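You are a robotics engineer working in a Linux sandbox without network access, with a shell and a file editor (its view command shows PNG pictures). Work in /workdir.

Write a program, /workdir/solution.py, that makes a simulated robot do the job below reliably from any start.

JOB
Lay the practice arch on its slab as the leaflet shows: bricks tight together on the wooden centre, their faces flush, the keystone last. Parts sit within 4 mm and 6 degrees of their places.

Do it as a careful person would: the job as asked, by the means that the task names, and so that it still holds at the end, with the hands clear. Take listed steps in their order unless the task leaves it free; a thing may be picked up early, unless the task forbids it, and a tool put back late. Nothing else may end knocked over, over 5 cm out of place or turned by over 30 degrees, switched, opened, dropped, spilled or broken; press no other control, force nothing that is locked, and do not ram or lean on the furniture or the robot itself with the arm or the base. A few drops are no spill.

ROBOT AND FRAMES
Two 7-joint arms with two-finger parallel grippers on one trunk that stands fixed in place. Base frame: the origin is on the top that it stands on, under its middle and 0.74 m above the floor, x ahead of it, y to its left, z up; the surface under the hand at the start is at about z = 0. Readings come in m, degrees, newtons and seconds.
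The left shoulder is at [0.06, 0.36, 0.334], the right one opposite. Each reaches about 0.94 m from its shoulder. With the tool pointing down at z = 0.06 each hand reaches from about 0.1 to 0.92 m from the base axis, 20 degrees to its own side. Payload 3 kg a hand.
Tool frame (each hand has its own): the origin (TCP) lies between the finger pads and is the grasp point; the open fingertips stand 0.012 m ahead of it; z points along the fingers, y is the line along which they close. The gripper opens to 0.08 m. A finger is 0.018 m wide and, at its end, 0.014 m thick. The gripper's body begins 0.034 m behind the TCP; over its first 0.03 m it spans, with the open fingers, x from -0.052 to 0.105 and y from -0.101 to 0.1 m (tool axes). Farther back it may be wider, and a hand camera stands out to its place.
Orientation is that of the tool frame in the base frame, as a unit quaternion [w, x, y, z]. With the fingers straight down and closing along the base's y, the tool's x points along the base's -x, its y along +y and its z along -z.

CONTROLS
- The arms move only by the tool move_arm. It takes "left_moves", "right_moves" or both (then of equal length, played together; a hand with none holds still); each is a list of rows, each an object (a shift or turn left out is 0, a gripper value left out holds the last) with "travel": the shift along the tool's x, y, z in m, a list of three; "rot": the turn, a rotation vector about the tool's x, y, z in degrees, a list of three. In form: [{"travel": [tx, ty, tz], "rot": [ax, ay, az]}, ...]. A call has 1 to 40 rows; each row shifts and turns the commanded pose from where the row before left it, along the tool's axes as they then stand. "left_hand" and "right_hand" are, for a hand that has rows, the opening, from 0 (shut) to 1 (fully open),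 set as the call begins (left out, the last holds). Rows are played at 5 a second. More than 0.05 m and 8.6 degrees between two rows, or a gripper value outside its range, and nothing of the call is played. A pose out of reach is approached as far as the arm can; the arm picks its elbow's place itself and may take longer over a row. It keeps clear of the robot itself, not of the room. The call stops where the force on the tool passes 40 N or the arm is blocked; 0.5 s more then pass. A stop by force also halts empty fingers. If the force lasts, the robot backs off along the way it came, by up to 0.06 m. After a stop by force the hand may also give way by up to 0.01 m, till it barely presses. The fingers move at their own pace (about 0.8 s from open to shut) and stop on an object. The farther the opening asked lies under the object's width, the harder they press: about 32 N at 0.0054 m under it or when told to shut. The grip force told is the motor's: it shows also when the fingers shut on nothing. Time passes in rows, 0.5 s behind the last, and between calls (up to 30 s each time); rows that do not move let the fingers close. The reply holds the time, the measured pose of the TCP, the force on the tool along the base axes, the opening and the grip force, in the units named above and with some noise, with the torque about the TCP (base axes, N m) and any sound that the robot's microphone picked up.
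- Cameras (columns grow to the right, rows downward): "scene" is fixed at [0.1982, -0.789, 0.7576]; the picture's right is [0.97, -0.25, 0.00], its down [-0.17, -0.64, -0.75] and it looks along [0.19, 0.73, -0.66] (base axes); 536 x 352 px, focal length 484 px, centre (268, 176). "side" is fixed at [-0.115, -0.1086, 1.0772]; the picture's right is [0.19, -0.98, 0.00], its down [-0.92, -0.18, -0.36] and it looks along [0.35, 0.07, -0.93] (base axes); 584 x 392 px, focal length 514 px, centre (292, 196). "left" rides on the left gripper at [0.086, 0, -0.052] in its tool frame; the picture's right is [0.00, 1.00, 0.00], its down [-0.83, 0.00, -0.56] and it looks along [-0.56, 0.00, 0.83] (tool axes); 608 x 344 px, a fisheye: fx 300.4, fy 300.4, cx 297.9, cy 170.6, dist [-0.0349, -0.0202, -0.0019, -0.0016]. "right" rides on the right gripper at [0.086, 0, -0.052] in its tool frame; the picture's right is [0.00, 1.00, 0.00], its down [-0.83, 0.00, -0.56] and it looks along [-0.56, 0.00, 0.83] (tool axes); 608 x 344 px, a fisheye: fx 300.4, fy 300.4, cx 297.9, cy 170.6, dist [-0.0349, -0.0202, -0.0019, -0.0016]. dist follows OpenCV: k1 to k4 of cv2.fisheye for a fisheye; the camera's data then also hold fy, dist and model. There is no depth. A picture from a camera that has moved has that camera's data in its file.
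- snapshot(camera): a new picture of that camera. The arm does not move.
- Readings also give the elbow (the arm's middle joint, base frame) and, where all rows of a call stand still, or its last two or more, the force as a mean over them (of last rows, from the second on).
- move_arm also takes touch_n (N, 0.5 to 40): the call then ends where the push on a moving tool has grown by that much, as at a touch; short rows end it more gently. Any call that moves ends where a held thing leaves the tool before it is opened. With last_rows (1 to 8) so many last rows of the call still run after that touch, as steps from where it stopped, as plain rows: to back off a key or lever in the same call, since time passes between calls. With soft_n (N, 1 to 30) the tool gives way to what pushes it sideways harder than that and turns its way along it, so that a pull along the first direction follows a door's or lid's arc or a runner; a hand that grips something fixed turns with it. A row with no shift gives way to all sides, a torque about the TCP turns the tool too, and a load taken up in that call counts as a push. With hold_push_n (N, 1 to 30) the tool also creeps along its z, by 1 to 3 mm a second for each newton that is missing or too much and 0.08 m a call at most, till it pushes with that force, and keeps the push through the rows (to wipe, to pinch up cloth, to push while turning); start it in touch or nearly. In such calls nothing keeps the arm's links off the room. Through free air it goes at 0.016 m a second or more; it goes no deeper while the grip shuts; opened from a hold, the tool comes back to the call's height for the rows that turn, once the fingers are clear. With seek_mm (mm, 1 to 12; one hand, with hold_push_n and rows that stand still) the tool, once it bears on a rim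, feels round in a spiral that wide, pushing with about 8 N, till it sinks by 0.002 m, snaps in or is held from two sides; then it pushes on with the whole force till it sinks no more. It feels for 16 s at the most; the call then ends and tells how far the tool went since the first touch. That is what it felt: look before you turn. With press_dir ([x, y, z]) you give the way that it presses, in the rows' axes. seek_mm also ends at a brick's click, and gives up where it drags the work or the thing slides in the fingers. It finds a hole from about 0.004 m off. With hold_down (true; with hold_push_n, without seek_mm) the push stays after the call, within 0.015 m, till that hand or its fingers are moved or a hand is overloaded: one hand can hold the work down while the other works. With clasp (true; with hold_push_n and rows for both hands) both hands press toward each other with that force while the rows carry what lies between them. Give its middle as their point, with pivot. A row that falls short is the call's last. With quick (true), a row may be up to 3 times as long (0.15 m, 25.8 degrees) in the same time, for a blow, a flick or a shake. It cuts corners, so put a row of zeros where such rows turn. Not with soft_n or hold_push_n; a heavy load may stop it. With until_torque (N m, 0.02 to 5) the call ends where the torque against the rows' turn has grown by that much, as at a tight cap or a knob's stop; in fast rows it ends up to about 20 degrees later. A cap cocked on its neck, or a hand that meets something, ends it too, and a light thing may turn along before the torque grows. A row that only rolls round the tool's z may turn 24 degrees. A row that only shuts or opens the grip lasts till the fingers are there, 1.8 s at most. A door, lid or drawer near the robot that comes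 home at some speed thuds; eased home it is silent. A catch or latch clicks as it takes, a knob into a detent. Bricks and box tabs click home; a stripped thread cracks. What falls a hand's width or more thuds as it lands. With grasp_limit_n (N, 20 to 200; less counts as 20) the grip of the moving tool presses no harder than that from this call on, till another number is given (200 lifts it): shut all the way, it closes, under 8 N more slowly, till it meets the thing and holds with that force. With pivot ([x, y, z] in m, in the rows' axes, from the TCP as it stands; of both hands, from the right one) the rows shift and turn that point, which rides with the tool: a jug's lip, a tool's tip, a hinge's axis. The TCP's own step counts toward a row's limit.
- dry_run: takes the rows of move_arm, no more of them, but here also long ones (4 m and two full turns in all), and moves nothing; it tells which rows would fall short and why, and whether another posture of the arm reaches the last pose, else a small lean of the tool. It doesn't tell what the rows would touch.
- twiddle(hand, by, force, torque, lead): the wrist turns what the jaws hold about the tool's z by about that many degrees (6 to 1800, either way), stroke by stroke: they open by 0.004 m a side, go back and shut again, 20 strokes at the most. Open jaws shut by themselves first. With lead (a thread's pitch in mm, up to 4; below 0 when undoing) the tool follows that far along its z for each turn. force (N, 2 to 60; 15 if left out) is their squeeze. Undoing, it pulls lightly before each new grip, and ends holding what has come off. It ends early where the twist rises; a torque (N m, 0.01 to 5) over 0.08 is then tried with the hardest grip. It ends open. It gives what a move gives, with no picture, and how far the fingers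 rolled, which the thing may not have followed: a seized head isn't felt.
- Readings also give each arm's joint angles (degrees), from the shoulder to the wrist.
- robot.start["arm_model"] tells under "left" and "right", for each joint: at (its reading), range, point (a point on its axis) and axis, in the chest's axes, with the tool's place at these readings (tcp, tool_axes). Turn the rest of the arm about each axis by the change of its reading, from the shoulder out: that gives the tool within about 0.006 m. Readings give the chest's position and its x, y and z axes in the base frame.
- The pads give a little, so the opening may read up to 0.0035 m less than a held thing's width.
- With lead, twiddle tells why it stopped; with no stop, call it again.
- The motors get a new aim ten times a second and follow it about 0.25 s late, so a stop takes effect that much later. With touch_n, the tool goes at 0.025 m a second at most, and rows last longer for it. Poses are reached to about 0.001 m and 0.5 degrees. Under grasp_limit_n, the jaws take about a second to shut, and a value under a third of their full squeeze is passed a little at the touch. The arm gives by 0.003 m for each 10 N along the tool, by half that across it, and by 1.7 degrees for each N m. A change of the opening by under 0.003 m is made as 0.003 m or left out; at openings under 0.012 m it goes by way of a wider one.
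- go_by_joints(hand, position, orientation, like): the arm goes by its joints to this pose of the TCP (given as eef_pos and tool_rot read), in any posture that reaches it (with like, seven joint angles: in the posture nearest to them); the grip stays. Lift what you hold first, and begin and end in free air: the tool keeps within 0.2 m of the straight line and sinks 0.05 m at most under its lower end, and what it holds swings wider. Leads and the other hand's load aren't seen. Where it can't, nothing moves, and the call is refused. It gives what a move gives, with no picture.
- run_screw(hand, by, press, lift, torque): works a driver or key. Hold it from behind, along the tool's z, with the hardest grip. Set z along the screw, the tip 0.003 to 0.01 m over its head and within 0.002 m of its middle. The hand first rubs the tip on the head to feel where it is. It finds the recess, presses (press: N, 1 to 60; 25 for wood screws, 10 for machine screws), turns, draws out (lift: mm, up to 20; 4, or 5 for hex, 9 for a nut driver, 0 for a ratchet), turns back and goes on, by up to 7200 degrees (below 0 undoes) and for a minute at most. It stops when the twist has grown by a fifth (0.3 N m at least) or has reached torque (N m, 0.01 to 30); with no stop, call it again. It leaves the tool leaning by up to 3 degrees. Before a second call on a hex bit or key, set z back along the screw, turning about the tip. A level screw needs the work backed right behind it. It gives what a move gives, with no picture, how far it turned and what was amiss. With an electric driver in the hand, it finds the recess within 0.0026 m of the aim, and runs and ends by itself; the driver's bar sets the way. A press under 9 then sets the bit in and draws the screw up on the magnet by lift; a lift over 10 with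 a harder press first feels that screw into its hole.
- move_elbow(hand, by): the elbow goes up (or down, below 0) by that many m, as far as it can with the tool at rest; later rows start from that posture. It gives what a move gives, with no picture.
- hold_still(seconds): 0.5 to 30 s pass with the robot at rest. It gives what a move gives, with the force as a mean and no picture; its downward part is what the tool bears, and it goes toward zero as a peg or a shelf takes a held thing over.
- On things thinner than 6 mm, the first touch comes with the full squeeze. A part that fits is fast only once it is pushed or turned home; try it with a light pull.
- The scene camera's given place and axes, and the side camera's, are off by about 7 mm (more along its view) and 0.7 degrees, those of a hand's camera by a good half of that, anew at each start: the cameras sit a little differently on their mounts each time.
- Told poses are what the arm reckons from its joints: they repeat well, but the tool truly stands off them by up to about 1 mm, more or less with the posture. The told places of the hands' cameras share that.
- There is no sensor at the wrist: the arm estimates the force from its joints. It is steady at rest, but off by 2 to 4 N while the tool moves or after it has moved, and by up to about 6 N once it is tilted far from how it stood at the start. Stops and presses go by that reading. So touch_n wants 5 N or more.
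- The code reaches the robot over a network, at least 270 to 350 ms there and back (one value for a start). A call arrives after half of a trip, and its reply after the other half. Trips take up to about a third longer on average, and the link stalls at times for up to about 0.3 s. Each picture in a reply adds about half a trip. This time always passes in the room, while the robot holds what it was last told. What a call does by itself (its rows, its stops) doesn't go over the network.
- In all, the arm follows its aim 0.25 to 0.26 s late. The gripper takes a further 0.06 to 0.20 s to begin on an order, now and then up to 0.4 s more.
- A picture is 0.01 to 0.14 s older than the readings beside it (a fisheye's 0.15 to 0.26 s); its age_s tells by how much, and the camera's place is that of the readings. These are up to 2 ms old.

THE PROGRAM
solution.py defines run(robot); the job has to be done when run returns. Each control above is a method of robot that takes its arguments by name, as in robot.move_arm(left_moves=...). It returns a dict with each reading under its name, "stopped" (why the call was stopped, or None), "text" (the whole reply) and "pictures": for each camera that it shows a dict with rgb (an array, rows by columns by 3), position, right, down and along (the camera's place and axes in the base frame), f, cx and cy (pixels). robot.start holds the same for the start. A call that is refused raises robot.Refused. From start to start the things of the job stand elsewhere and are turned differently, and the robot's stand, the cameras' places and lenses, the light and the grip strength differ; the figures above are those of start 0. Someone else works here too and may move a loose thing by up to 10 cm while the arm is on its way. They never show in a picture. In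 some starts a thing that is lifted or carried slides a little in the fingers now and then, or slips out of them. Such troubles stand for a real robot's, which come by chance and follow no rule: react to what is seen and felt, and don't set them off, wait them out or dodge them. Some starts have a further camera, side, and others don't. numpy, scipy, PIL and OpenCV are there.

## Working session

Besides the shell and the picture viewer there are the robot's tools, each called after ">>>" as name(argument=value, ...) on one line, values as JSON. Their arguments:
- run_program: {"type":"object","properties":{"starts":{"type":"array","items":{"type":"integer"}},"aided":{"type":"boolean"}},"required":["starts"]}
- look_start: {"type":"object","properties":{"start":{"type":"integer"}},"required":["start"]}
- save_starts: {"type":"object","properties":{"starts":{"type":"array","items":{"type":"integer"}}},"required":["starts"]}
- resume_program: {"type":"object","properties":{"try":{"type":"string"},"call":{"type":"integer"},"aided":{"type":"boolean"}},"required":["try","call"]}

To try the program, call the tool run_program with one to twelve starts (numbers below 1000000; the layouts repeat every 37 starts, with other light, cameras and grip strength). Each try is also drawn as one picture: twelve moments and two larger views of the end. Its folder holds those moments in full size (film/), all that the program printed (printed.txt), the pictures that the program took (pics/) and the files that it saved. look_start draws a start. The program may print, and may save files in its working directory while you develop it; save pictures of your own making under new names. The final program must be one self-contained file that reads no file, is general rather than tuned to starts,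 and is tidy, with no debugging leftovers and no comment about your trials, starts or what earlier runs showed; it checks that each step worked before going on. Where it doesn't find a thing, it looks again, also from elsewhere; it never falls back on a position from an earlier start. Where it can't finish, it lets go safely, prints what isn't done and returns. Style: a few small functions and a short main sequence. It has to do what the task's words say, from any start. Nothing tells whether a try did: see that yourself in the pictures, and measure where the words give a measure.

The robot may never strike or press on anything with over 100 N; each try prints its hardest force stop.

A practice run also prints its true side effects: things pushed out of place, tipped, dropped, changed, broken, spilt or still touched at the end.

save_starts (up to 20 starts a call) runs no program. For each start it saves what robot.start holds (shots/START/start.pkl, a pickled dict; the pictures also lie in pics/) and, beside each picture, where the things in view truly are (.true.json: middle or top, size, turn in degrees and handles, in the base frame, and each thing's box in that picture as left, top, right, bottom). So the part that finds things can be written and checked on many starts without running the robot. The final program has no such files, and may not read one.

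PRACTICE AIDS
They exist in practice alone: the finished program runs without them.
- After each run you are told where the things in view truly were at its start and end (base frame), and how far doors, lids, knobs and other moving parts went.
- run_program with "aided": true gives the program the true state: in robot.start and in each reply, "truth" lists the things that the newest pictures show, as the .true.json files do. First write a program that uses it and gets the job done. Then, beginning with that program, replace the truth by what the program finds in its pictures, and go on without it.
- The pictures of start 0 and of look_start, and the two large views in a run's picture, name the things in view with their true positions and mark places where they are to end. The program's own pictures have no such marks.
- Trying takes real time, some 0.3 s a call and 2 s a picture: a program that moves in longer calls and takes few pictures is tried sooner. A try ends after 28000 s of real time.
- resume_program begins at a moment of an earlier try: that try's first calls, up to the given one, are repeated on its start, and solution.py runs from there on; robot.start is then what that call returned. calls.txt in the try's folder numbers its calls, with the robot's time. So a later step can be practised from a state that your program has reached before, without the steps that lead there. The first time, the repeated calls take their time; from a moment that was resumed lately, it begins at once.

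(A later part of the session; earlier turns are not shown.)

View /workdir/v/a.png

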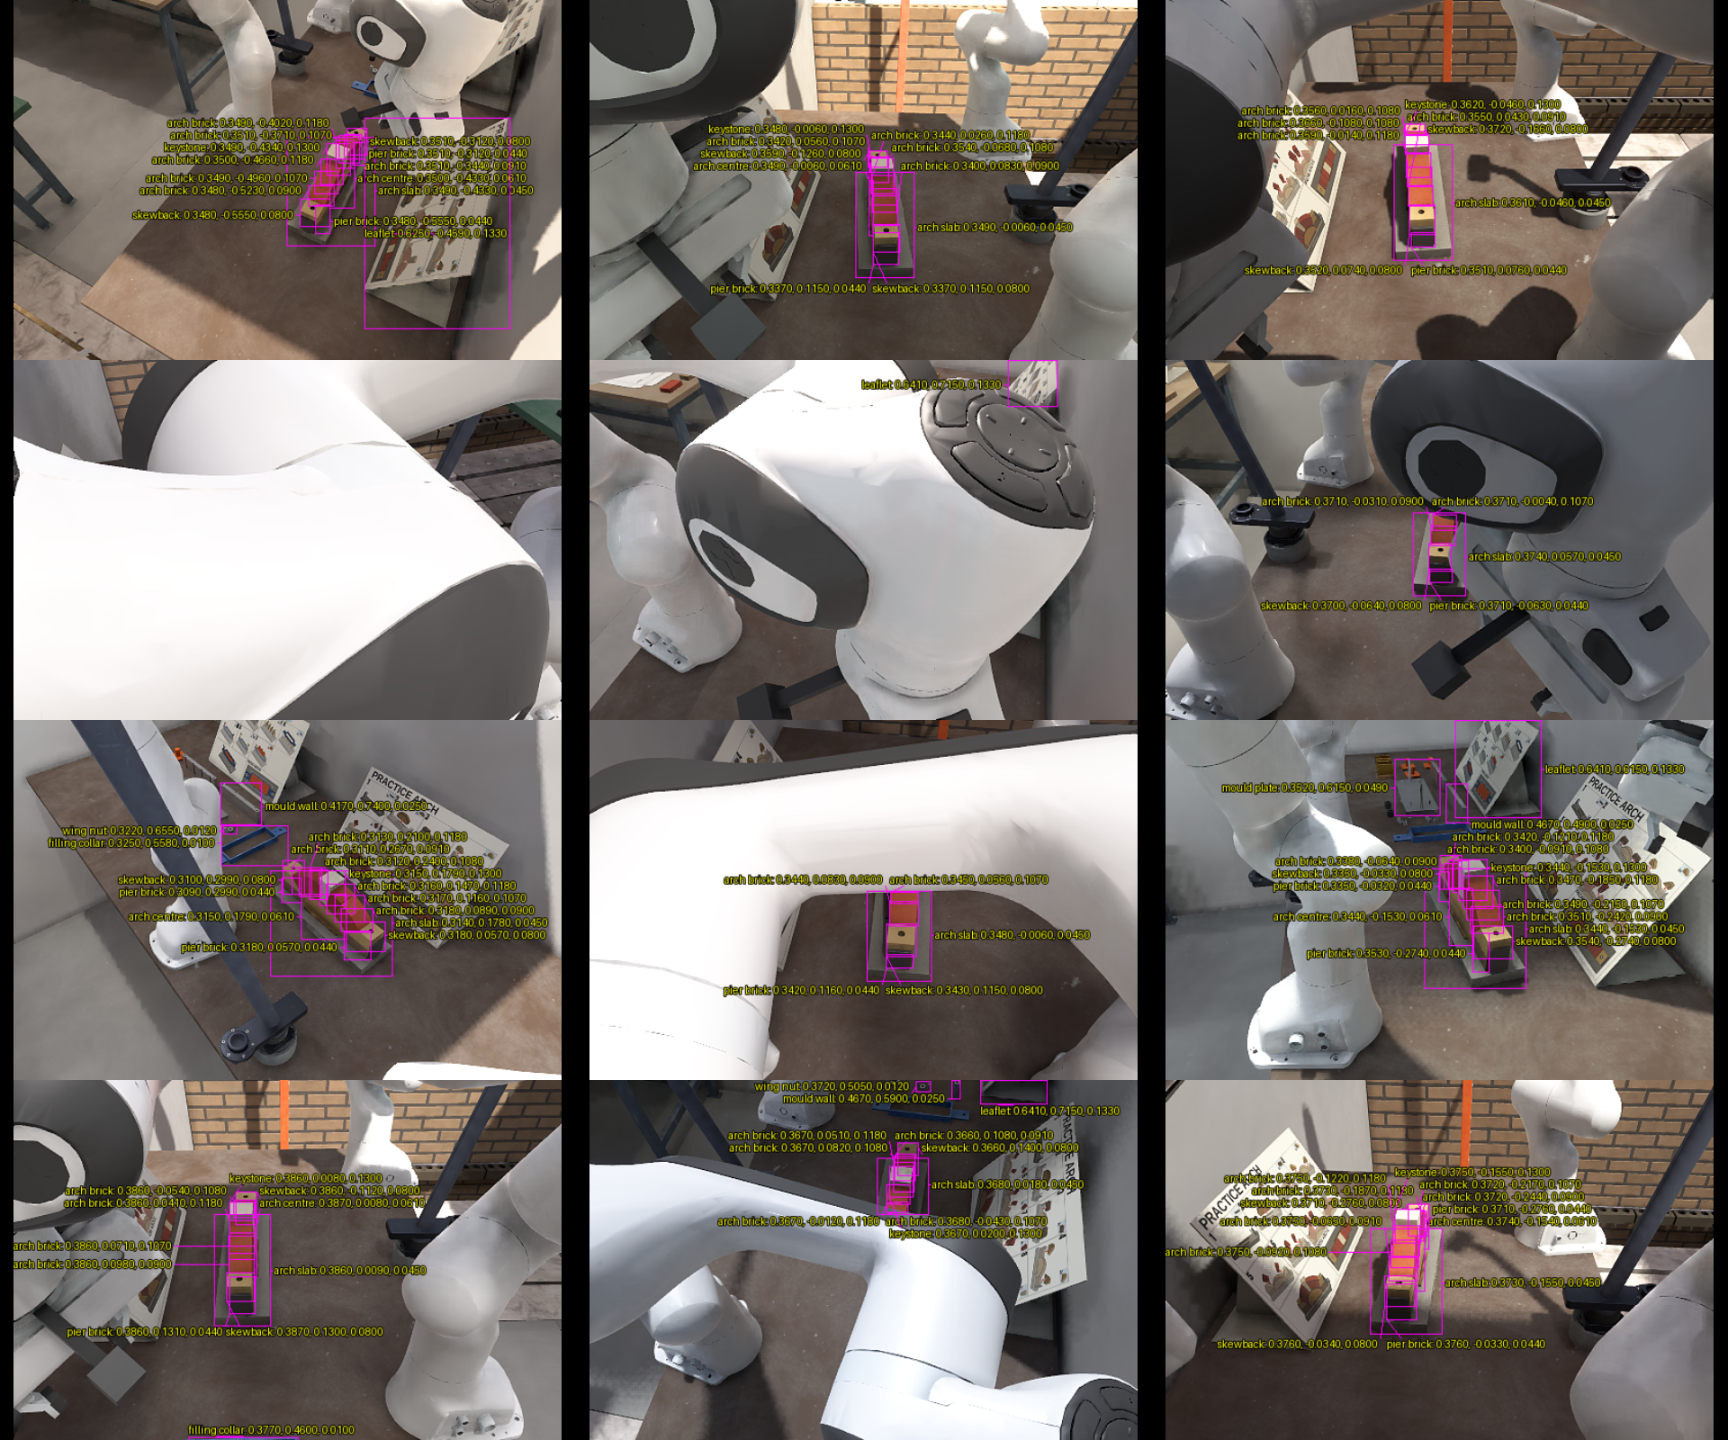

